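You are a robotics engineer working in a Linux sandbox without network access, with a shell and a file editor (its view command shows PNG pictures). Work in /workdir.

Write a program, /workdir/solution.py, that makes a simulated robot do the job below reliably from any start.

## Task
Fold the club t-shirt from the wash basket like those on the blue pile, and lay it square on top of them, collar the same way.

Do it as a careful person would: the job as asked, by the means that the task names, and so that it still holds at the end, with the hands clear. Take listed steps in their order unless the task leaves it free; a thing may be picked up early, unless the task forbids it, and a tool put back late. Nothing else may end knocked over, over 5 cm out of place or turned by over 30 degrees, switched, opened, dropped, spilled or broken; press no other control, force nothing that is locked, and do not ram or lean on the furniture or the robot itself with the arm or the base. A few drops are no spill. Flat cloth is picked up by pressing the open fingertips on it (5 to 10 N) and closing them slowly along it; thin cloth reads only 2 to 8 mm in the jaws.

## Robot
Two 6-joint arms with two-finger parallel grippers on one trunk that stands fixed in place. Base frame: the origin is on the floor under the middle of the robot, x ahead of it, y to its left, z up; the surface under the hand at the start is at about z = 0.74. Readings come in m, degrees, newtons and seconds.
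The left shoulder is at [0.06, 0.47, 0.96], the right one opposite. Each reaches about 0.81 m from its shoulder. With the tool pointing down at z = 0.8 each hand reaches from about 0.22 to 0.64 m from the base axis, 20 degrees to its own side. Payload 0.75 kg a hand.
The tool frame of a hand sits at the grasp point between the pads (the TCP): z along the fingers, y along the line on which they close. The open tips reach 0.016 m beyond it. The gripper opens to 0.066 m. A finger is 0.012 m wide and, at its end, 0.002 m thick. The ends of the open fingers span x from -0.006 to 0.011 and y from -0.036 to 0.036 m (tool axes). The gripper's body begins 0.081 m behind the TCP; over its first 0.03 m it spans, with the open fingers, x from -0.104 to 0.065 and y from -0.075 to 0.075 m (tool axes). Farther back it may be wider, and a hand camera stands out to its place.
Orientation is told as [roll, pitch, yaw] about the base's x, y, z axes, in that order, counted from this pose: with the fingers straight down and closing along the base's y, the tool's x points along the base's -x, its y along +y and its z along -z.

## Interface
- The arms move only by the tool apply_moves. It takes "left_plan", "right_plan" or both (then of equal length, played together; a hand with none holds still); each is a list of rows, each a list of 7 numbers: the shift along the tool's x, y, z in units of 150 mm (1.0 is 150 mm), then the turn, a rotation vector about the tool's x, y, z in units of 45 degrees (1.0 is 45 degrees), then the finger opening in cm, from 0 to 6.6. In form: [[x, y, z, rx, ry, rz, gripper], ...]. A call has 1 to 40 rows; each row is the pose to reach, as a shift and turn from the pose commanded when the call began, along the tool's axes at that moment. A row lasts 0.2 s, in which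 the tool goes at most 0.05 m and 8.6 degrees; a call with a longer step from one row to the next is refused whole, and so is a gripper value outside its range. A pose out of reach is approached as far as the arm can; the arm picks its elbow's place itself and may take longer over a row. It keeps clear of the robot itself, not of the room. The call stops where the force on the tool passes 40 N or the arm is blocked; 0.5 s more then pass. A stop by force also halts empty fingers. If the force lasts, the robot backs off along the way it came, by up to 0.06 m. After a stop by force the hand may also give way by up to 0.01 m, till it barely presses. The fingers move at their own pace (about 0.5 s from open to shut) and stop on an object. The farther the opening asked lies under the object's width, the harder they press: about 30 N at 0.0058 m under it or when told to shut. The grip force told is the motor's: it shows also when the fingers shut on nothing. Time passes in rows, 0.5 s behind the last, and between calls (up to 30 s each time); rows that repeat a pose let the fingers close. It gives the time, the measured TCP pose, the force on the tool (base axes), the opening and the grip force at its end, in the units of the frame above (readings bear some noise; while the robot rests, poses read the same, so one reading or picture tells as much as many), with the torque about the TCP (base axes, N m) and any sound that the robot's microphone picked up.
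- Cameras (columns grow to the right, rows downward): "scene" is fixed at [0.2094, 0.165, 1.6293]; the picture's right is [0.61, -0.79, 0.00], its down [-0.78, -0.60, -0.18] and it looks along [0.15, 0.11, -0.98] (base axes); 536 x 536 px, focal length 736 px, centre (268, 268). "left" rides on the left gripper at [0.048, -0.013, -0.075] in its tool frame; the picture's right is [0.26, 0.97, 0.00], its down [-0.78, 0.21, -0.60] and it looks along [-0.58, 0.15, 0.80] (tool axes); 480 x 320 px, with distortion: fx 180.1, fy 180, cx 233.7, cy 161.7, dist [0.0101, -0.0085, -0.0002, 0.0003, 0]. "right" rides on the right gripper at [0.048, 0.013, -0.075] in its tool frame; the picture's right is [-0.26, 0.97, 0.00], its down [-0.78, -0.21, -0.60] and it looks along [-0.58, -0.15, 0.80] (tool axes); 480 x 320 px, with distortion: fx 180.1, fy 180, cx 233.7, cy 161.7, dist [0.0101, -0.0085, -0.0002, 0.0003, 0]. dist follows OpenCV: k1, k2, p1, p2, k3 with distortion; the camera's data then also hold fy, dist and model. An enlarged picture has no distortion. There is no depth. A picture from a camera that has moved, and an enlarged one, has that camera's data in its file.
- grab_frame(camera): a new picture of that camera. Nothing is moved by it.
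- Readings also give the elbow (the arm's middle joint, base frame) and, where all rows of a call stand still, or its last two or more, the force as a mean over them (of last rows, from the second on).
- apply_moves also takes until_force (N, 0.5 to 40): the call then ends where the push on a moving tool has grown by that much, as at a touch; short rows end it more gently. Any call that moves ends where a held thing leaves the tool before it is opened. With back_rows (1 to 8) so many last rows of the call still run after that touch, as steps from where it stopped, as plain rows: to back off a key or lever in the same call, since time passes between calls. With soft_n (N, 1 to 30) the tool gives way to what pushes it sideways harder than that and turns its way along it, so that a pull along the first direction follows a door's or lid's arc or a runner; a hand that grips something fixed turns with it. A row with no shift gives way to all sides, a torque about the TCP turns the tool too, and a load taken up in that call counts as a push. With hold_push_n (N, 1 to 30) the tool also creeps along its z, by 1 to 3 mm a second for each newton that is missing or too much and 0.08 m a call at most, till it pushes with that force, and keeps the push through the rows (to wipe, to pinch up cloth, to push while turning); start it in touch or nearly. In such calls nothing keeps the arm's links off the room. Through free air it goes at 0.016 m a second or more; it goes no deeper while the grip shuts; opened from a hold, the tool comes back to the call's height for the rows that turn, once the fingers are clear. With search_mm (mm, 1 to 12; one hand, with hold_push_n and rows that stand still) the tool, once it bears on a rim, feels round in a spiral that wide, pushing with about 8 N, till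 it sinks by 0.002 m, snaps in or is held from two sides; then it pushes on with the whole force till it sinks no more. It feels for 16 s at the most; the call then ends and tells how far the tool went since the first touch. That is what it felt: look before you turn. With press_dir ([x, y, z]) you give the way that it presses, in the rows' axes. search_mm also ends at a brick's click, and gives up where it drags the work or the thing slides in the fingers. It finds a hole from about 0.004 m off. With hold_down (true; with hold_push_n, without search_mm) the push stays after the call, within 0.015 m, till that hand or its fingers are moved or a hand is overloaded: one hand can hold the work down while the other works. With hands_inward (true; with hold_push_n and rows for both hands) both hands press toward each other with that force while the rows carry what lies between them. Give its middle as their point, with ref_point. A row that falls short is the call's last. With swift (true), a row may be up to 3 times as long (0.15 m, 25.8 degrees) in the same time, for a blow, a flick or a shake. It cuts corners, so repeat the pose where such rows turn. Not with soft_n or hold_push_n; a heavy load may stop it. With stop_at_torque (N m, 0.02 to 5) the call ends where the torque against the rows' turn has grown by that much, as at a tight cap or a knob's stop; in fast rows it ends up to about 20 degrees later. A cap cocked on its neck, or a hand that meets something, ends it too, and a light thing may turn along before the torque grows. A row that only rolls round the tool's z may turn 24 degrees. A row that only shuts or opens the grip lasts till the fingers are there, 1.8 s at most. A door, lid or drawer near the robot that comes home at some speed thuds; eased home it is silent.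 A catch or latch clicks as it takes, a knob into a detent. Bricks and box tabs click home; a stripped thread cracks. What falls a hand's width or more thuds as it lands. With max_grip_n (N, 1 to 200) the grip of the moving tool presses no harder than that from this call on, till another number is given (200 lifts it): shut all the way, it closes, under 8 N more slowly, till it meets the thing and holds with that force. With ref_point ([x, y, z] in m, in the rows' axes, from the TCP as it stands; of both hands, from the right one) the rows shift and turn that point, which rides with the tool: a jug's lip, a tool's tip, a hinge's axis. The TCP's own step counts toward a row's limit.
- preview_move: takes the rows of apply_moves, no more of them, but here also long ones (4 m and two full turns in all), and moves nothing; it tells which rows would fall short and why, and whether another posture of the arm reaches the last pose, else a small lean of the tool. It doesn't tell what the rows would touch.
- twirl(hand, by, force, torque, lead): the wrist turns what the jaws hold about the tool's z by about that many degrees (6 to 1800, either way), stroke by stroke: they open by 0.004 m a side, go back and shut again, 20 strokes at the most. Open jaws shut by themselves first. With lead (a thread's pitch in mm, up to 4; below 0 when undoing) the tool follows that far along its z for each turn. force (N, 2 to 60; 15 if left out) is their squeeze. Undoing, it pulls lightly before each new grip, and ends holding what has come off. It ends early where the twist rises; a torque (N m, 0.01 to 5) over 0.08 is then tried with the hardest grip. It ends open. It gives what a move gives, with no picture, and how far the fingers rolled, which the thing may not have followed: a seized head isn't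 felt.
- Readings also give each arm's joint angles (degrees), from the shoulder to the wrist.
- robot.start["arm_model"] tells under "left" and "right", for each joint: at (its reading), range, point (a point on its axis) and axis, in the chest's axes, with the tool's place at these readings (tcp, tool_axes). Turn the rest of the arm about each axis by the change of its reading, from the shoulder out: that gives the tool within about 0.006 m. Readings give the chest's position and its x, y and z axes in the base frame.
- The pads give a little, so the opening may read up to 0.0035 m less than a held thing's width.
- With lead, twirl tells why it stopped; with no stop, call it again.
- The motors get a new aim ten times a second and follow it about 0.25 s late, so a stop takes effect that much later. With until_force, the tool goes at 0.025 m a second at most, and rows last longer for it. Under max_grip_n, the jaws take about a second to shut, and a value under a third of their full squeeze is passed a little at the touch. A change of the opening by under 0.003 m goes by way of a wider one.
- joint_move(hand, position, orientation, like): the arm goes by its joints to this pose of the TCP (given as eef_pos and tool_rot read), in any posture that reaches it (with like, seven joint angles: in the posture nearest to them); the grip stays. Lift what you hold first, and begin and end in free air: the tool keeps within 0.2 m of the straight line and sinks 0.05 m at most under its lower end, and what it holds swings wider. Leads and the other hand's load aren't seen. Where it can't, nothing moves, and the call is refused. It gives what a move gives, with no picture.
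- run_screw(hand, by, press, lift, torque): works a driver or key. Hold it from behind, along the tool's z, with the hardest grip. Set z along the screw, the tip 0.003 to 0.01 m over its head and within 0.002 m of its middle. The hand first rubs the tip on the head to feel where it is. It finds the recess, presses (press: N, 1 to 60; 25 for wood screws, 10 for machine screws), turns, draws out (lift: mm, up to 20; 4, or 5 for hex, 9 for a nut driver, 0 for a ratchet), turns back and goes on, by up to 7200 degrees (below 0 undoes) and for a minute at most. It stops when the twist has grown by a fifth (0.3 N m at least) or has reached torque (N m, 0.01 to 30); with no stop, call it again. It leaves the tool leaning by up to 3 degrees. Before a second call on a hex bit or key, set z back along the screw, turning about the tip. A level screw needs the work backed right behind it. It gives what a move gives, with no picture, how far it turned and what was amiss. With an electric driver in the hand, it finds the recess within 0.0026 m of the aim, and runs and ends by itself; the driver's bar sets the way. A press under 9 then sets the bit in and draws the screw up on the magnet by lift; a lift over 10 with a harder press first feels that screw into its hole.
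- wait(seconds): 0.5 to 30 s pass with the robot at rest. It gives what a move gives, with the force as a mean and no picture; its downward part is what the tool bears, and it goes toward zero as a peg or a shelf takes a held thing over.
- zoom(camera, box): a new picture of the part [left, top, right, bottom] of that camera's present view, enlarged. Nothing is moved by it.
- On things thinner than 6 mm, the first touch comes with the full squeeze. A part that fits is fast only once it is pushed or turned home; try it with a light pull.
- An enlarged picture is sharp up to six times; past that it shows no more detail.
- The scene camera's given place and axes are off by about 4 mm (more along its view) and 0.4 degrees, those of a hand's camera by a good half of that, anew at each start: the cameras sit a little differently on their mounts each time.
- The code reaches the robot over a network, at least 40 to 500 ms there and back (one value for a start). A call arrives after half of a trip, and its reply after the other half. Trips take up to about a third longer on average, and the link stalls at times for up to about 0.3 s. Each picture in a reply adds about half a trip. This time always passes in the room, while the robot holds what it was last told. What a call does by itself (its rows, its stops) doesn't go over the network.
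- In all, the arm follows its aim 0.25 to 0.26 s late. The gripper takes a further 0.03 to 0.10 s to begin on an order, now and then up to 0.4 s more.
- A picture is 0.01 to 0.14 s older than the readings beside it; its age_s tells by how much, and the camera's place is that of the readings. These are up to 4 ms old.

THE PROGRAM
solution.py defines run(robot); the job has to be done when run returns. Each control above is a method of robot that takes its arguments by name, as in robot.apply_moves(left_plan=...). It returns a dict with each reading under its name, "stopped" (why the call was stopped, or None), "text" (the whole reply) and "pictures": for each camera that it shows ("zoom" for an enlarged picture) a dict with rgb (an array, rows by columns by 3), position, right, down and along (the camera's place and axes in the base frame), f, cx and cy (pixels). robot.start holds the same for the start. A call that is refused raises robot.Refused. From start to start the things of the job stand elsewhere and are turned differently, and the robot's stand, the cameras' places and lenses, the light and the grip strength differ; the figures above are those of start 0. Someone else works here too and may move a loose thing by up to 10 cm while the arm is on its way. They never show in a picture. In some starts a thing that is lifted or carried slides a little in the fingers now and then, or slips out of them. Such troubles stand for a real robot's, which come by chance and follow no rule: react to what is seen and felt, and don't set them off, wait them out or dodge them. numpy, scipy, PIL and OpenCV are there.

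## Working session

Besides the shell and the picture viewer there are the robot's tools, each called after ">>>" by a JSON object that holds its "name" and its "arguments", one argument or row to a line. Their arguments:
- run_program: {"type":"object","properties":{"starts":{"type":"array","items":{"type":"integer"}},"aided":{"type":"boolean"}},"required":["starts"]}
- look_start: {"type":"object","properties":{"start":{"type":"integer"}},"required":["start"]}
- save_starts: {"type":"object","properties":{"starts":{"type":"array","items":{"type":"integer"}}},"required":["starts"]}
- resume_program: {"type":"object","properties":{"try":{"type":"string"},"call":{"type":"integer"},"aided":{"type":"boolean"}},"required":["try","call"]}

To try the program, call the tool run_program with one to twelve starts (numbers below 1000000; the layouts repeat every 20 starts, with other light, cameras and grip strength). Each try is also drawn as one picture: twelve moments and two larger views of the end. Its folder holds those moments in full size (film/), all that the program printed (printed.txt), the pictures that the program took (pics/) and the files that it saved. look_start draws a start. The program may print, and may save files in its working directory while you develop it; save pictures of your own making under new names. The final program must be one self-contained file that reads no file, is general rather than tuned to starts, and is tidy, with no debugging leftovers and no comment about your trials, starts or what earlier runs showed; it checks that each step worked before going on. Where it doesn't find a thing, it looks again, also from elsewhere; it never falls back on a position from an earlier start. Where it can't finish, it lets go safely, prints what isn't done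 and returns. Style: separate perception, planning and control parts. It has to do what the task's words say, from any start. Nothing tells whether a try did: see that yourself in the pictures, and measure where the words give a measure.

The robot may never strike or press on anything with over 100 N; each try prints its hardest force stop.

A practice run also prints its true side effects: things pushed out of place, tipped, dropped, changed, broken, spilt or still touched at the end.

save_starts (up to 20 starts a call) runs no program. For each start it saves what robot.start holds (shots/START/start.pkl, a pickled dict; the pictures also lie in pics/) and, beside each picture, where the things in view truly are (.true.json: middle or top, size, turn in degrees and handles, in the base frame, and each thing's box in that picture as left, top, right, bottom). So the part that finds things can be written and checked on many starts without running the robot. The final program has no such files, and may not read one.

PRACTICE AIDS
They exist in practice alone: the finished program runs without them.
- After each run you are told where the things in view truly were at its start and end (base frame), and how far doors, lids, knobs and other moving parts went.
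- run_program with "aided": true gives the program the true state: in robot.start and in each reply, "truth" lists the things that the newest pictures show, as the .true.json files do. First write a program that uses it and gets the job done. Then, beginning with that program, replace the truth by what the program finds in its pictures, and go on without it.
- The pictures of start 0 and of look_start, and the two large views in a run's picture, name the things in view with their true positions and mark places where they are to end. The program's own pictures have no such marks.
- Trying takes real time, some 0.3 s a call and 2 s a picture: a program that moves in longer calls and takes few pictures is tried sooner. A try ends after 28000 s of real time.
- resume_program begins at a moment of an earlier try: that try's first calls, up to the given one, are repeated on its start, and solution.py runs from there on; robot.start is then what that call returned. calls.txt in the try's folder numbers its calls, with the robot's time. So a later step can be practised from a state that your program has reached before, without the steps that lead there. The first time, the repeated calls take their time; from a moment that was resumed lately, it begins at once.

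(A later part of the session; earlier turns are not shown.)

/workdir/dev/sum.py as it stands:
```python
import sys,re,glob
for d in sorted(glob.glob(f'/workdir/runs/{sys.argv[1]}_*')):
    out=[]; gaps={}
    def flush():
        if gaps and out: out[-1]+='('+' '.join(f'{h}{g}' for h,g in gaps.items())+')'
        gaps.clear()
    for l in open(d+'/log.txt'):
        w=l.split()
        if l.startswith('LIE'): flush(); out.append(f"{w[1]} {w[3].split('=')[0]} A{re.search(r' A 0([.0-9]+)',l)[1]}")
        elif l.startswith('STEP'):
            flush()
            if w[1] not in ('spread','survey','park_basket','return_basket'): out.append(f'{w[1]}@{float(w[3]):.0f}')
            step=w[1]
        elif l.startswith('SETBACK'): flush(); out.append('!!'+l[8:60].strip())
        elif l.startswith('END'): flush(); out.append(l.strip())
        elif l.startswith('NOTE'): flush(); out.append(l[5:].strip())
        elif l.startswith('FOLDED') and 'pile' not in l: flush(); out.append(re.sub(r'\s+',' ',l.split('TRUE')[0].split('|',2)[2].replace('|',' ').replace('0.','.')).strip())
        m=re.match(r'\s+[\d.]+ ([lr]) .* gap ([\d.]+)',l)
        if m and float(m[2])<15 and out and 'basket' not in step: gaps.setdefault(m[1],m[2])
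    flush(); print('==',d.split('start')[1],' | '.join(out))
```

>>> {"name": "run_program", "arguments": {
  "starts": [412,413,414,415,416,417,418,419,420,422,426,429],
  "aided": false
}}

```text
start 412: the program ran to its end; ended at 648 s after 427 calls; force stops 0; side effects: none; picture: runs/070_start412/film.png
truly, at the start (base frame, m): blue club t-shirt middle [0.43, -0.129, 0.776], its own corners (two of the hem, then the upper outer ends) [[0.413, -0.168, 0.746], [0.409, -0.109, 0.745], [0.379, -0.053, 0.745], [0.48, -0.166, 0.745]], the middle of its top edge [0.428, -0.065, 0.769], 20% lying open; wash basket middle [0.421, -0.13, 0.77], turned -75.0 degrees
truly, at the end (base frame, m): blue club t-shirt middle [0.422, -0.901, 0.793], its own corners (two of the hem, then the upper outer ends) [[0.498, -0.853, 0.79], [0.492, -0.911, 0.787], [0.465, -0.849, 0.795], [0.483, -0.937, 0.794]], the middle of its top edge [0.537, -0.898, 0.783], 30% lying open
truly, parts that move: top tool cabinet drawer slides from 0 (shut) to 375 (open) mm: 0 at the start, 0 to 0 on the way, 0 at the end; second tool cabinet drawer slides from 0 (shut) to 375 (open) mm: 0 at the start, 0 to 0 on the way, 0 at the end; third tool cabinet drawer slides from 0 (shut) to 375 (open) mm: 0 at the start, 0 to 0 on the way, 0 at the end

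start 413: the program ran to its end; ended at 655 s after 417 calls; force stops 0; side effects: none; picture: runs/070_start413/film.png
truly, at the start (base frame, m): blue club t-shirt middle [0.398, -0.041, 0.776], its own corners (two of the hem, then the upper outer ends) [[0.369, -0.073, 0.746], [0.384, -0.015, 0.745], [0.373, 0.047, 0.745], [0.433, -0.091, 0.745]], the middle of its top edge [0.415, 0.021, 0.769], 20% lying open; wash basket middle [0.388, -0.039, 0.77], turned -94.0 degrees
truly, at the end (base frame, m): blue club t-shirt middle [0.42, -0.792, 0.793], its own corners (two of the hem, then the upper outer ends) [[0.504, -0.744, 0.79], [0.491, -0.815, 0.79], [0.471, -0.741, 0.797], [0.482, -0.827, 0.793]], the middle of its top edge [0.537, -0.786, 0.783], 29% lying open
truly, parts that move: top tool cabinet drawer slides from 0 (shut) to 375 (open) mm: 0 at the start, 0 to 0 on the way, 0 at the end; second tool cabinet drawer slides from 0 (shut) to 375 (open) mm: 0 at the start, 0 to 0 on the way, 0 at the end; third tool cabinet drawer slides from 0 (shut) to 375 (open) mm: 0 at the start, 0 to 0 on the way, 0 at the end

start 414: the program ran to its end; ended at 514 s after 377 calls; force stops 0; side effects: none; picture: runs/070_start414/film.png
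truly, at the start (base frame, m): blue club t-shirt middle [0.421, -0.035, 0.776], its own corners (two of the hem, then the upper outer ends) [[0.4, -0.072, 0.746], [0.402, -0.013, 0.745], [0.378, 0.046, 0.745], [0.466, -0.077, 0.745]], the middle of its top edge [0.425, 0.029, 0.769], 20% lying open; wash basket middle [0.411, -0.035, 0.77], turned -82.0 degrees
truly, at the end (base frame, m): blue club t-shirt middle [0.375, -0.834, 0.792], its own corners (two of the hem, then the upper outer ends) [[0.448, -0.806, 0.786], [0.444, -0.9, 0.791], [0.415, -0.785, 0.795], [0.437, -0.88, 0.791]], the middle of its top edge [0.505, -0.826, 0.783], 30% lying open

start 415: the program ran to its end; ended at 609 s after 412 calls; force stops 0; side effects: none; picture: runs/070_start415/film.png
truly, at the start (base frame, m): blue club t-shirt middle [0.472, -0.11, 0.776], its own corners (two of the hem, then the upper outer ends) [[0.437, -0.134, 0.746], [0.465, -0.082, 0.745], [0.47, -0.018, 0.745], [0.494, -0.167, 0.745]], the middle of its top edge [0.505, -0.054, 0.769], 19% lying open; wash basket middle [0.464, -0.106, 0.77], turned -108.0 degrees
truly, at the end (base frame, m): blue club t-shirt middle [0.417, -0.892, 0.791], its own corners (two of the hem, then the upper outer ends) [[0.454, -0.837, 0.787], [0.481, -0.965, 0.789], [0.471, -0.846, 0.792], [0.473, -0.914, 0.787]], the middle of its top edge [0.547, -0.892, 0.774], 33% lying open
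truly, parts that move: top tool cabinet drawer slides from 0 (shut) to 375 (open) mm: 0 at the start, 0 to 0 on the way, 0 at the end; second tool cabinet drawer slides from 0 (shut) to 375 (open) mm: 0 at the start, 0 to 0 on the way, 0 at the end; third tool cabinet drawer slides from 0 (shut) to 375 (open) mm: 0 at the start, 0 to 0 on the way, 0 at the end

start 416: the program ran to its end; ended at 1070 s after 629 calls; force stops 1, the hardest at 40 N; side effects: club shirt is still touched; picture: runs/070_start416/film.png
truly, at the start (base frame, m): blue club t-shirt middle [0.432, 0.124, 0.776], its own corners (two of the hem, then the upper outer ends) [[0.392, 0.109, 0.746], [0.431, 0.153, 0.745], [0.45, 0.214, 0.745], [0.44, 0.063, 0.745]], the middle of its top edge [0.476, 0.171, 0.769], 20% lying open; wash basket middle [0.424, 0.13, 0.77], turned -121.0 degrees
truly, at the end (base frame, m): blue club t-shirt middle [0.34, -0.467, 1.244], its own corners (two of the hem, then the upper outer ends) [[0.32, -0.451, 1.124], [0.304, -0.404, 1.22], [0.314, -0.487, 1.244], [0.42, -0.416, 1.127]], the middle of its top edge [0.303, -0.53, 1.191], 13% lying open
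truly, parts that move: top tool cabinet drawer slides from 0 (shut) to 375 (open) mm: 0 at the start, 0 to 0 on the way, 0 at the end; second tool cabinet drawer slides from 0 (shut) to 375 (open) mm: 0 at the start, 0 to 0 on the way, 0 at the end; third tool cabinet drawer slides from 0 (shut) to 375 (open) mm: 0 at the start, 0 to 0 on the way, 0 at the end
looking: the table's edges are not in sight
inspect: the shirt clung to a finger
inspect: the shirt clung to a finger
inspect: the shirt clung to a finger
looking: the table's edges are not in sight
inspect: the shirt clung to a finger
looking: the table's edges are not in sight
inspect: the shirt clung to a finger
looking: the table's edges are not in sight
inspect: stopped in row 1 (left hand): the force on the tool passed its limit at 40 N (the readings 
letting go: stopped in row 5 (right hand): the arm was blocked (hand on the other arm); the commande
letting go: stopped in row 5 (right hand): the arm was blocked (hand on the other arm); the commande
inspect: the shirt clung to a finger
inspect: the shirt clung to a finger
looking: the table's edges are not in sight
inspect: the shirt clung to a finger

start 417: the program ran to its end; ended at 536 s after 361 calls; force stops 0; side effects: none; picture: runs/070_start417/film.png
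truly, at the start (base frame, m): blue club t-shirt middle [0.396, 0.148, 0.776], its own corners (two of the hem, then the upper outer ends) [[0.368, 0.116, 0.746], [0.381, 0.173, 0.745], [0.368, 0.236, 0.745], [0.432, 0.099, 0.745]], the middle of its top edge [0.412, 0.211, 0.769], 20% lying open; wash basket middle [0.386, 0.15, 0.77], turned -92.0 degrees
truly, at the end (base frame, m): blue club t-shirt middle [0.37, -0.637, 0.792], its own corners (two of the hem, then the upper outer ends) [[0.454, -0.623, 0.792], [0.447, -0.702, 0.79], [0.418, -0.578, 0.796], [0.418, -0.684, 0.789]], the middle of its top edge [0.491, -0.626, 0.783], 30% lying open
truly, parts that move: top tool cabinet drawer slides from 0 (shut) to 375 (open) mm: 0 at the start, 0 to 0 on the way, 0 at the end; second tool cabinet drawer slides from 0 (shut) to 375 (open) mm: 0 at the start, 0 to 0 on the way, 0 at the end; third tool cabinet drawer slides from 0 (shut) to 375 (open) mm: 0 at the start, 0 to 0 on the way, 0 at the end

start 418: the program ran to its end; ended at 702 s after 489 calls; force stops 0; side effects: none; picture: runs/070_start418/film.png
truly, at the start (base frame, m): blue club t-shirt middle [0.409, -0.151, 0.776], its own corners (two of the hem, then the upper outer ends) [[0.384, -0.185, 0.746], [0.393, -0.127, 0.745], [0.377, -0.065, 0.745], [0.448, -0.198, 0.745]], the middle of its top edge [0.421, -0.088, 0.769], 20% lying open; wash basket middle [0.4, -0.15, 0.77], turned -89.0 degrees
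truly, at the end (base frame, m): blue club t-shirt middle [0.429, -0.916, 0.791], its own corners (two of the hem, then the upper outer ends) [[0.506, -0.897, 0.787], [0.514, -0.992, 0.781], [0.466, -0.871, 0.796], [0.481, -0.956, 0.788]], the middle of its top edge [0.547, -0.91, 0.784], 29% lying open
truly, parts that move: top tool cabinet drawer slides from 0 (shut) to 375 (open) mm: 0 at the start, 0 to 0 on the way, 0 at the end; second tool cabinet drawer slides from 0 (shut) to 375 (open) mm: 0 at the start, 0 to 0 on the way, 0 at the end; third tool cabinet drawer slides from 0 (shut) to 375 (open) mm: 0 at the start, 0 to 0 on the way, 0 at the end

start 419: the program ran to its end; ended at 1492 s after 910 calls; force stops 0; side effects: none; picture: runs/070_start419/film.png
truly, at the start (base frame, m): blue club t-shirt middle [0.467, 0.067, 0.776], its own corners (two of the hem, then the upper outer ends) [[0.427, 0.054, 0.746], [0.468, 0.096, 0.745], [0.489, 0.156, 0.745], [0.472, 0.006, 0.745]], the middle of its top edge [0.513, 0.112, 0.769], 20% lying open; wash basket middle [0.46, 0.073, 0.77], turned -124.0 degrees
truly, at the end (base frame, m): blue club t-shirt middle [0.418, -0.681, 0.792], its own corners (two of the hem, then the upper outer ends) [[0.493, -0.662, 0.788], [0.489, -0.739, 0.791], [0.468, -0.624, 0.796], [0.471, -0.721, 0.789]], the middle of its top edge [0.542, -0.676, 0.783], 30% lying open
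truly, parts that move: top tool cabinet drawer slides from 0 (shut) to 375 (open) mm: 0 at the start, 0 to 0 on the way, 0 at the end; second tool cabinet drawer slides from 0 (shut) to 375 (open) mm: 0 at the start, 0 to 0 on the way, 0 at the end; third tool cabinet drawer slides from 0 (shut) to 375 (open) mm: 0 at the start, 0 to 0 on the way, 0 at the end
start_over: a pinch came up empty
spread: a pinch came up empty

start 420: the program ran to its end; ended at 476 s after 344 calls; force stops 0; side effects: none; picture: runs/070_start420/film.png
truly, at the start (base frame, m): blue club t-shirt middle [0.428, 0.219, 0.776], its own corners (two of the hem, then the upper outer ends) [[0.397, 0.19, 0.746], [0.416, 0.246, 0.745], [0.411, 0.309, 0.745], [0.458, 0.166, 0.745]], the middle of its top edge [0.451, 0.279, 0.769], 19% lying open; wash basket middle [0.419, 0.222, 0.77], turned -99.0 degrees
truly, at the end (base frame, m): blue club t-shirt middle [0.419, -0.588, 0.793], its own corners (two of the hem, then the upper outer ends) [[0.48, -0.565, 0.79], [0.48, -0.624, 0.788], [0.484, -0.534, 0.797], [0.465, -0.636, 0.793]], the middle of its top edge [0.545, -0.577, 0.77], 29% lying open
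truly, parts that move: top tool cabinet drawer slides from 0 (shut) to 375 (open) mm: 0 at the start, 0 to 0 on the way, 0 at the end; second tool cabinet drawer slides from 0 (shut) to 375 (open) mm: 0 at the start, 0 to 0 on the way, 0 at the end; third tool cabinet drawer slides from 0 (shut) to 375 (open) mm: 0 at the start, 0 to 0 on the way, 0 at the end

start 422: the program ran to its end; ended at 752 s after 524 calls; force stops 0; side effects: none; picture: runs/070_start422/film.png
truly, at the start (base frame, m): blue club t-shirt middle [0.466, -0.097, 0.776], its own corners (two of the hem, then the upper outer ends) [[0.449, -0.137, 0.746], [0.445, -0.078, 0.745], [0.414, -0.022, 0.745], [0.515, -0.134, 0.745]], the middle of its top edge [0.463, -0.033, 0.769], 20% lying open; wash basket middle [0.456, -0.099, 0.77], turned -75.0 degrees
truly, at the end (base frame, m): blue club t-shirt middle [0.414, -0.88, 0.792], its own corners (two of the hem, then the upper outer ends) [[0.475, -0.857, 0.79], [0.496, -0.933, 0.786], [0.461, -0.808, 0.803], [0.472, -0.918, 0.788]], the middle of its top edge [0.541, -0.885, 0.783], 30% lying open
truly, parts that move: top tool cabinet drawer slides from 0 (shut) to 375 (open) mm: 0 at the start, 0 to 0 on the way, 0 at the end; second tool cabinet drawer slides from 0 (shut) to 375 (open) mm: 0 at the start, 0 to 0 on the way, 0 at the end; third tool cabinet drawer slides from 0 (shut) to 375 (open) mm: 0 at the start, 0 to 0 on the way, 0 at the end
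looking: a pose was out of reach

start 426: the program ran to its end; ended at 522 s after 373 calls; force stops 0; side effects: none; picture: runs/070_start426/film.png
truly, at the start (base frame, m): blue club t-shirt middle [0.43, -0.076, 0.776], its own corners (two of the hem, then the upper outer ends) [[0.418, -0.116, 0.746], [0.407, -0.058, 0.745], [0.371, -0.006, 0.745], [0.483, -0.107, 0.745]], the middle of its top edge [0.421, -0.012, 0.769], 20% lying open; wash basket middle [0.421, -0.078, 0.77], turned -69.0 degrees
truly, at the end (base frame, m): blue club t-shirt middle [0.413, -0.817, 0.793], its own corners (two of the hem, then the upper outer ends) [[0.49, -0.788, 0.788], [0.491, -0.871, 0.789], [0.484, -0.77, 0.797], [0.477, -0.863, 0.791]], the middle of its top edge [0.526, -0.802, 0.783], 29% lying open

start 429: the program ran to its end; ended at 691 s after 378 calls; force stops 0; side effects: none; picture: runs/070_start429/film.png
truly, at the start (base frame, m): blue club t-shirt middle [0.454, 0.03, 0.776], its own corners (two of the hem, then the upper outer ends) [[0.437, -0.009, 0.746], [0.433, 0.05, 0.745], [0.402, 0.106, 0.745], [0.503, -0.007, 0.745]], the middle of its top edge [0.451, 0.094, 0.769], 20% lying open; wash basket middle [0.445, 0.029, 0.77], turned -75.0 degrees
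truly, at the end (base frame, m): blue club t-shirt middle [0.371, -0.739, 0.798], its own corners (two of the hem, then the upper outer ends) [[0.452, -0.721, 0.783], [0.357, -0.816, 0.783], [0.433, -0.683, 0.799], [0.429, -0.757, 0.783]], the middle of its top edge [0.494, -0.742, 0.783], 29% lying open
truly, parts that move: top tool cabinet drawer slides from 0 (shut) to 375 (open) mm: 0 at the start, 0 to 0 on the way, 0 at the end; second tool cabinet drawer slides from 0 (shut) to 375 (open) mm: 0 at the start, 0 to 0 on the way, 0 at the end; third tool cabinet drawer slides from 0 (shut) to 375 (open) mm: 0 at the start, 0 to 0 on the way, 0 at the end
```

```bash
cd /workdir && python3 dev/sum.py 070 2>&1 | tail -80; ls runs | tail -15; ls runs/070_start416 | head -100
```

```text
== 412 DRAG 0.07 A.042(r4.9) | ENDS 0.20 A.057(r3.4 l4.9) | DRAG 0.33 A.055(r2.3) | ENDS 0.42 A.060(r3.0 l4.2) | SIDE-1 0.94 A.087(r3.4 l3.8) | SIDE+1 0.69 A.072(r3.8 l4.2) | SIDE-1 1.04 A.118(r3.0 l4.2) | SIDE+1 1.06 A.126(r3.0 l3.4) | FOLD 1.09 A.128(r3.8 l3.4) | halve@324 | L .432 W .173 b .005 d .009 em [-1 1] -0 wr .0 | fine(l4.9 r6.5) | stage@348 | L .248 W .181 b .006 d .006 em [-2 0] -0 wr .0 | fine | stage@374 | L .233 W .179 b .005 d .006 em [11 -9] -8 wr .0 | askew 0.9 | fetch_pile@381 | push err [-2  4] 2.7 | push err [6 8] 2.6 | push err [7 3] 0.5 | stack@471 | rel [260  -7] -0.1(l6.5 r4.2) | inspect@499 | L .210 W .188 b .006 d .007 em [12 -5] 1 wr .0 | on pile [ 3. -8.] | fine | return_pile@506 | push err [ 2 -1] 0.4 | push err [ 9 -3] -0.3 | push err [ 1 -4] -1.3 | push err [  5 -17] 0.7 | inspect@608 | L .220 W .191 b .004 d .009 em [ 7 -9] 0 wr .6 | on pile [ 4. -9.] | fine | tidy_up@617 | check_pile@642 | END 646.3 []
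== 413 DRAG -0.25 A.036(r2.8) | ENDS 0.27 A.051(r3.2 l4.1) | SIDE-1 0.84 A.080(r3.5 l3.7) | DRAG 0.10 A.048(r4.4) | ENDS 0.35 A.054(r3.5 l3.0) | SIDE+1 1.06 A.101(r3.2 l4.4) | SIDE-1 0.99 A.123(r3.2 l3.9) | SIDE+1 1.08 A.126(r3.2 l4.1) | FOLD 1.07 A.131(r3.0 l3.2) | halve@323 | L .434 W .175 b .003 d .006 em [-2 0] 2 wr .0 | fine(l5.5 r7.6) | stage@352 | L .259 W .179 b .007 d .004 em [-2 -1] 2 wr .0 | fine | stage@378 | L .241 W .179 b .006 d .007 em [11 -6] -2 wr .0 | fine | fetch_pile@386 | push err [-2 10] 4.8 | push err [ 3 10] 2.2 | push err [3 4] 0.9 | stack@477 | rel [282 -10] -1.1(l6.0 r5.1) | inspect@505 | L .218 W .178 b .010 d .007 em [ 9 -5] 3 wr .0 | on pile [ 8. -8.] | fine | return_pile@511 | push err [-4  4] -2.6 | push err [ 7 -8] 0.1 | push err [ 1 -6] -1.6 | push err [ 2 -5] 0.3 | inspect@614 | L .223 W .191 b .002 d .008 em [ 4 -12] 0 wr .0 | on pile [  4. -10.] | fine | tidy_up@623 | check_pile@649 | END 653.0 []
== 414 DRAG -0.29 A.042(r2.7) | ENDS 0.37 A.061(r3.5 l4.2) | SIDE+1 1.03 A.087(r3.5 l4.8) | SIDE-1 0.96 A.119(r6.2 l4.5) | SIDE+1 1.06 A.132(r4.2 l4.3) | FOLD 1.05 A.130(r3.8 l3.7) | halve@215 | L .442 W .176 b .005 d .006 em [-6 7] 1 wr .0 | fine(l6.2 r6.1) | stage@239 | L .252 W .184 b .011 d .005 em [-7 6] 2 wr .0 | fine | stage@263 | L .240 W .180 b .011 d .014 em [4 8] 1 wr .3 | fine | fetch_pile@270 | push err [13 12] -2.2 | push err [-4  6] 0.5 | push err [9 1] -0.0 | stack@347 | rel [264  -2] -0.4(l6.2 r7.8) | inspect@370 | L .219 W .180 b .004 d .007 em [4 9] 1 wr .0 | on pile [-5.  3.] | fine | return_pile@375 | push err [ 5 -1] -1.2 | push err [-4 -3] -5.4 | push err [1 4] -2.7 | push err [11  7] -0.5 | inspect@464 | L .232 W .190 b .004 d .015 em [-1 -1] -1 wr .0 | on pile [6. 1.] | fine | tidy_up@472 | check_pile@509 | END 512.2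 []
== 415 DRAG -0.28 A.036(r6.3) | ENDS 0.30 A.057(r5.2 l7.8) | DRAG 0.64 A.073(r2.2) | ENDS 0.62 A.073(r4.1 l3.3) | SIDE-1 0.94 A.087(r8.5 l3.7) | SIDE-1 0.77 A.114(r3.0 l4.1) | SIDE+1 0.72 A.117(r3.3 l3.0) | FOLD 1.03 A.126(r3.7 l4.1) | halve@291 | L .426 W .188 b .007 d .005 em [ 6 -3] 3 wr .0 | fine(l6.3 r5.2) | stage@313 | L .262 W .192 b .009 d .010 em [ 3 -7] 3 wr .0 | wrong width 0.9 | stage@339 | L .250 W .191 b .010 d .009 em [12 -3] 13 wr .0 | wrong width 0.8, askew 1.5 | fetch_pile@346 | push err [-9  0] 6.2 | push err [ 8 12] 0.3 | push err [7 3] 1.4 | stack@434 | rel [288 -10] -2.3(l5.6 r4.1) | inspect@462 | L .222 W .196 b .007 d .007 em [22 -2] 7 wr .0 | on pile [27. -9.] | collar off the end 0.8 | return_pile@469 | push err [ 6 -1] 7.2 | push err [  9 -12] 2.9 | push err [  2 -11] -0.2 | push err [-2  1] -0.2 | inspect@570 | L .229 W .192 b .004 d .008 em [22 -8] 4 wr .0 | on pile [25. -7.] | collar off the end 0.8 | tidy_up@578 | check_pile@603 | END 606.7 []
== 416 DRAG -0.29 A.049(r4.3) | ENDS 0.41 A.061(r5.3 l4.2) | SIDE+1 1.02 A.093(r2.9 l3.6) | SIDE-1 0.88 A.119(r3.1 l3.6) | SIDE+1 1.06 A.128(r4.3 l4.1) | FOLD 1.04 A.133(r3.5 l3.5) | halve@271 | L .441 W .166 b .008 d .010 em [-3 9] 1 wr .0 | wrong width 0.9(l4.1 r4.2) | stage@303 | L .250 W .177 b .008 d .007 em [-5 5] 0 wr .0 | fine | stage@333 | L .238 W .175 b .007 d .011 em [9 7] 5 wr .0 | fine | fetch_pile@341 | push err [5 8] 1.2 | push err [-4 -1] 0.9 | push err [ 4 -3] -0.0 | stack@434 | rel [268   2] -0.3(l8.4 r8.0) | inspect@470(l0.0) | !!the shirt clung to a finger | inspect@524(l0.0) | !!the shirt clung to a finger | inspect@579(l3.8) | !!the shirt clung to a finger | inspect@633(l3.4) | !!the shirt clung to a finger | inspect@688(l5.0) | !!the shirt clung to a finger | inspect@742(l11.8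) | !!stopped in row 1 (left hand): the force on the tool(l2.7) | inspect@793(l7.0) | !!the shirt clung to a finger | inspect@853(l3.1) | !!the shirt clung to a finger | inspect@912(l7.8) | !!the shirt clung to a finger | tidy_up@969 | push err [-1 19] -5.2 | push err [40 22] 22.2 | push err [-5  3] -5.7 | END 1067.4 the shirt is not folded on the pile
== 417 DRAG -0.26 A.048(r3.8) | ENDS 0.34 A.057(r3.4 l4.0) | SIDE+1 1.05 A.102(r3.4 l3.0) | SIDE-1 1.00 A.129(r7.2 l3.4) | SIDE+1 1.05 A.133(r4.2 l4.7) | FOLD 1.02 A.137(r4.0 l4.2) | halve@240 | L .440 W .180 b .007 d .008 em [-2 1] 0 wr .0 | fine(l6.3 r6.5) | stage@264 | L .258 W .183 b .010 d .007 em [-3 -1] 2 wr .0 | fine | stage@290 | L .241 W .179 b .009 d .009 em [ 8 -2] 3 wr .1 | fine | fetch_pile@298 | push err [-3  9] 8.1 | push err [-4 10] 1.7 | push err [ 6 11] -0.7 | stack@376 | rel [291  -7] 1.0(l4.9 r7.0) | inspect@403 | L .221 W .185 b .006 d .008 em [6 6] 1 wr .0 | on pile [ 3. -4.] | fine | return_pile@409 | push err [0 2] 0.2 | push err [27  4] 3.4 | push err [6 4] 0.2 | inspect@484 | L .226 W .194 b .006 d .009 em [ 4 -1] -0 wr .0 | on pile [ 4. -2.] | fine | tidy_up@492 | check_pile@530 | END 533.9 []
== 418 DRAG -0.28 A.037(r3.8) | ENDS 0.41 A.058(r3.8 l4.5) | SIDE+1 0.79 A.082(r2.6 l4.5) | DRAG 0.41 A.107(r7.7) | ENDS 0.26 A.057(r3.8 l6.4) | DRAG 0.62 A.069(r4.8) | ENDS 0.32 A.056(r3.5 l5.4) | SIDE-1 0.81 A.082(r2.9 l2.9) | SIDE-1 0.76 A.101(r6.1 l3.8) | SIDE-1 0.83 A.119(r3.2 l4.2) | SIDE+1 1.06 A.122(r3.2 l3.5) | FOLD 1.00 A.131(r3.8 l4.2) | halve@385 | L .435 W .182 b .005 d .006 em [-2 7] -0 wr .0 | fine(l4.5 r6.7) | stage@410 | L .243 W .185 b .016 d .006 em [-3 1] -1 wr .0 | sticking out 0.8 | stage@435 | L .229 W .183 b .010 d .015 em [12 4] 8 wr .0 | askew 0.9, not square 0.8 | fetch_pile@442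 | push err [-8  6] 4.5 | push err [12  0] 0.2 | push err [ 3 12] 1.0 | push err [ 7 10] -1.8 | stack@543 | rel [280  -3] 0.7(l4.5 r6.4) | inspect@568 | L .215 W .185 b .004 d .008 em [7 7] -4 wr .0 | on pile [ 3. -2.] | fine | return_pile@574 | push err [-2 -9] -0.5 | push err [ 4 -6] -3.8 | push err [ 9 -8] -2.5 | push err [ 14 -21] -0.1 | inspect@666 | L .216 W .195 b .006 d .007 em [ 5 -4] -3 wr .1 | on pile [ 0. -0.] | fine | tidy_up@673 | check_pile@696 | END 700.2 []
== 419 DRAG -0.32 A.041(r3.3) | ENDS 0.33 A.052(r7.4 l6.3) | DRAG 0.42 A.064(r3.3) | ENDS 0.31 A.059(r3.3 l4.8) | SIDE-1 0.87 A.080(r3.7 l3.3) | SIDE+1 1.05 A.123(r3.3 l4.4) | FOLD 1.08 A.128(r4.1 l3.7) | halve@278 | L .432 W .168 b .006 d .015 em [-1 14] -2 wr .0 | wrong width 0.8, collar off the middle 1.0(l3.0 r5.6) | stage@303 | L .244 W .176 b .004 d .006 em [-2 11] -0 wr .0 | fine | stage@328 | L .224 W .176 b .003 d .009 em [18 7] -3 wr .0 | wrong length 0.9, collar off the end 0.9 | fetch_pile@335 | push err [3 3] 2.9 | push err [5 6] 1.1 | push err [10  0] -1.8 | stack@420 | rel [276  15] 2.2(l3.3 r4.8) | inspect@450 | L .215 W .174 b .013 d .010 em [10 20] 1 wr .2 | on pile [ 1. 17.] | collar off the middle 1.0, sticking out 0.8 | start_over@457(r0.0) | !!a pinch came up empty(r0.0) | start_over@482(r3.7) | return_pile@510 | push err [-20   5] -4.6 | push err [6 7] -1.0 | push err [ 7 12] -0.5 | DRAG -0.48 A.028(r4.4) | ENDS 0.42 A.073(r5.9 l1.9) | DRAG 0.82 A.085(r1.9) | ENDS -0.19 A.057(r3.7 l4.1) | SIDE-1 0.75 A.086(r3.0 l4.1) | DRAG 0.52 A.089(r3.0) | ENDS 0.54 A.068(r3.3 l3.3) | DRAG 0.69 A.090(r0.4) | !!a pinch came up empty(r0.4) | ENDS 0.64 A.089(r3.3 l3.7) | DRAG 0.65 A.077(r3.3) | ENDS 0.36 A.062(r3.7 l6.3) | ENDS 0.89 A.099(r4.8 l4.4) | SIDE-1 0.73 A.076(r3.3 l3.3) | SIDE-1 0.51 A.100(r3.0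 l3.7) | SIDE+1 0.93 A.123(r3.3 l4.8) | SIDE-1 0.83 A.118(r3.3 l4.4) | SIDE+1 1.06 A.124(r3.3 l5.6) | SIDE-1 0.98 A.122(r3.7 l4.4) | SIDE+1 1.07 A.131(r3.3 l3.0) | FOLD 1.07 A.133(r4.1 l4.1) | halve@1180 | L .437 W .178 b .007 d .009 em [-3 1] -0 wr .0 | fine(l6.3 r6.3) | stage@1206 | L .253 W .185 b .005 d .005 em [-3 -1] -0 wr .0 | fine | stage@1234 | L .238 W .183 b .004 d .013 em [13 -1] 7 wr .4 | askew 0.8 | fetch_pile@1241 | push err [7 3] 0.4 | push err [4 7] 0.3 | push err [10  2] -1.0 | stack@1324 | rel [275  11] 1.4(l7.0 r6.7) | inspect@1350 | L .219 W .187 b .006 d .008 em [9 3] -1 wr .5 | on pile [11.  0.] | fine | return_pile@1356 | push err [-3 -7] 1.2 | push err [10 -1] 2.5 | push err [2 4] -0.2 | inspect@1435 | L .225 W .187 b .007 d .008 em [6 3] -1 wr 2.2 | on pile [10.  6.] | fine | tidy_up@1444 | check_pile@1486 | END 1489.7 []
== 420 DRAG -0.25 A.048(r2.1) | ENDS 0.31 A.063(r5.4 l3.9) | SIDE+1 1.04 A.089(r3.3 l3.9) | SIDE-1 0.91 A.120(r2.4 l3.9) | SIDE+1 1.03 A.129(r3.3 l4.2) | FOLD 1.05 A.128(r4.2 l4.5) | halve@227 | L .432 W .172 b .007 d .012 em [0 2] 3 wr .0 | fine(l6.0 r4.2) | stage@251 | L .252 W .177 b .004 d .005 em [-1 1] 1 wr .0 | fine | stage@275 | L .243 W .177 b .004 d .008 em [6 0] -3 wr .1 | fine | fetch_pile@282 | push err [ 0 13] -0.4 | push err [4 9] 0.6 | stack@332 | rel [275 -12] -1.2(l7.2 r6.3) | inspect@358 | L .216 W .176 b .006 d .007 em [11 -1] -0 wr .0 | on pile [13.  2.] | fine | return_pile@363 | push err [-7  4] 0.0 | push err [-2  1] -1.6 | push err [8 3] -0.4 | inspect@428 | L .229 W .186 b .002 d .006 em [ 5 -2] -2 wr .0 | on pile [15. -1.] | fine | tidy_up@434 | check_pile@472 | END 474.9 []
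== 422 DRAG -0.31 A.039(r3.2) | ENDS 0.38 A.058(r7.5 l4.8) | SIDE-1 0.61 A.074(r5.4 l3.0) | DRAG 0.24 A.051(r7.0) | ENDS 0.34 A.054(r3.4 l3.0) | DRAG 0.13 A.049(r3.7) | ENDS 0.18 A.046(r3.2 l2.7) | DRAG 0.21 A.045(r3.8) | ENDS 0.17 A.045(r2.9 l2.9) | SIDE-1 0.58 A.064(r2.7 l3.0) | DRAG 0.18 A.053(r4.5) | ENDS 0.23 A.051(r3.8 l3.0) | SIDE+1 1.03 A.100(r2.6 l4.3) | SIDE+1 0.82 A.130(r3.8 l4.0) | FOLD 1.06 A.130(r3.4 l3.8) | halve@457 | L .436 W .174 b .003 d .005 em [ -2 -10] -0 wr .0 | fine(l4.0 r6.2) | stage@481 | L .253 W .178 b .008 d .003 em [ -5 -11] 0 wr .0 | fine | stage@506 | L .244 W .179 b .008 d .010 em [ 7 -14] 5 wr .0 | collar off the middle 0.9 | fetch_pile@513 | push err [-26  11] 11.8 | push err [-4  3] 5.1 | push err [ 1 -1] 3.6 | stack@595 | rel [282 -15] -3.9(l5.8 r5.6) | inspect@616 | L .223 W .180 b .008 d .007 em [11 -7] 2 wr .0 | on pile [ 17. -14.] | fine | return_pile@622 | push err [-4 -7] 1.9 | push err [22 -9] 9.0 | push err [ 1 -5] 1.2 | push err [-3  1] -0.6 | inspect@716 | L .227 W .188 b .002 d .010 em [ 8 -15] 1 wr 1.0 | on pile [  9. -14.] | collar off the middle 0.8 | tidy_up@724 | check_pile@747 | END 750.7 []
== 426 DRAG -0.26 A.038(r5.3) | ENDS 0.26 A.053(r3.5 l4.2) | SIDE-1 0.60 A.074(r2.6 l3.3) | DRAG 0.31 A.051(r3.7) | SIDE+1 0.53 A.072(r5.1 l2.6) | FOLD 1.06 A.124(r3.7 l4.0) | halve@217 | L .434 W .171 b .006 d .005 em [-2 2] 0 wr .0 | fine(l2.0 r5.1) | stage@240 | L .243 W .177 b .006 d .006 em [-4 -1] -0 wr .0 | fine | stage@263 | L .235 W .175 b .006 d .014 em [10 0] 2 wr .4 | fine | fetch_pile@270 | push err [ 1 14] -1.4 | push err [ 9 -9] 0.0 | push err [ 11 -12] -0.6 | stack@349 | rel [262  13] 0.4(l4.4 r3.7) | inspect@374 | L .211 W .179 b .008 d .007 em [5 3] 1 wr .0 | on pile [-9.  2.] | fine | return_pile@380 | push err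 [-8 -8] -5.1 | push err [-15 -14] -3.6 | push err [-2 -3] -1.8 | push err [-2 24] -0.5 | inspect@471 | L .219 W .182 b .004 d .016 em [3 0] -0 wr .0 | on pile [2. 0.] | not square 0.8 | tidy_up@479 | check_pile@516 | END 519.8 []
== 429 DRAG -0.26 A.037(r2.3) | ENDS 0.30 A.054(r5.5 l3.4) | SIDE-1 0.70 A.076(r3.1 l4.2) | SIDE+1 0.57 A.119(r2.6 l2.9) | SIDE-1 0.99 A.130(r2.9 l4.2) | SIDE+1 0.98 A.123(r3.1 l2.3) | FOLD 1.05 A.130(r4.2 l3.9) | halve@318 | L .432 W .182 b .007 d .004 em [-1 -6] 2 wr .0 | fine(l4.9 r4.7) | stage@347 | L .244 W .187 b .014 d .007 em [ -5 -10] -0 wr .0 | fine | stage@383 | L .237 W .187 b .014 d .014 em [ 8 -8] 12 wr .9 | askew 1.4 | fetch_pile@392 | push err [-17  -3] 14.6 | push err [-11   3] 5.0 | push err [4 1] 1.5 | stack@499 | rel [286  -3] -1.4(l3.9 r7.8) | inspect@536 | L .207 W .184 b .008 d .008 em [9 2] 7 wr .0 | on pile [-7. -1.] | fine | return_pile@544 | push err [ -6 -14] -0.3 | push err [30 -5] 5.7 | push err [9 0] 0.8 | inspect@642 | L .216 W .189 b .006 d .009 em [ 4 -9] 2 wr .6 | on pile [ 2. -8.] | fine | tidy_up@653 | check_pile@683 | END 687.6 []
069_start409
069_start410
069_start411
070_start412
070_start413
070_start414
070_start415
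070_start416
070_start417
070_start418
070_start419
070_start420
070_start422
070_start426
070_start429
calls.txt
d001_pile.pkl
d001_pile.png
d002_basket.png
d003_basket.png
d004_lie.pkl
d004_lie.png
d005_close.png
d006_lie.pkl
d006_lie.png
d007_close.png
d008_close.png
d009_lie.pkl
d009_lie.png
d010_close.png
d011_close.png
d012_lie.pkl
d012_lie.png
d013_close.png
d014_close.png
d015_lie.pkl
d015_lie.png
d016_close.png
d017_close.png
d018_lie.pkl
d018_lie.png
d019_close.png
d020_close.png
d021_strip.pkl
d021_strip.png
d022_close.png
d023_close.png
d024_packet.pkl
d024_packet.png
d025_packet.pkl
d025_packet.png
d026_pile.pkl
d026_pile.png
d027_pair.pkl
d027_pair.png
d028_pair.pkl
d028_pair.png
d029_pair.pkl
d029_pair.png
d030_pair.pkl
d030_pair.png
d031_pair.pkl
d031_pair.png
d032_close.png
d033_close.png
d034_pair.pkl
d034_pair.png
d035_pair.pkl
d035_pair.png
d036_pair.pkl
d036_pair.png
d037_pair.pkl
d037_pair.png
film
film.png
log.txt
pics
printed.txt
solution.py
states.pkl
```

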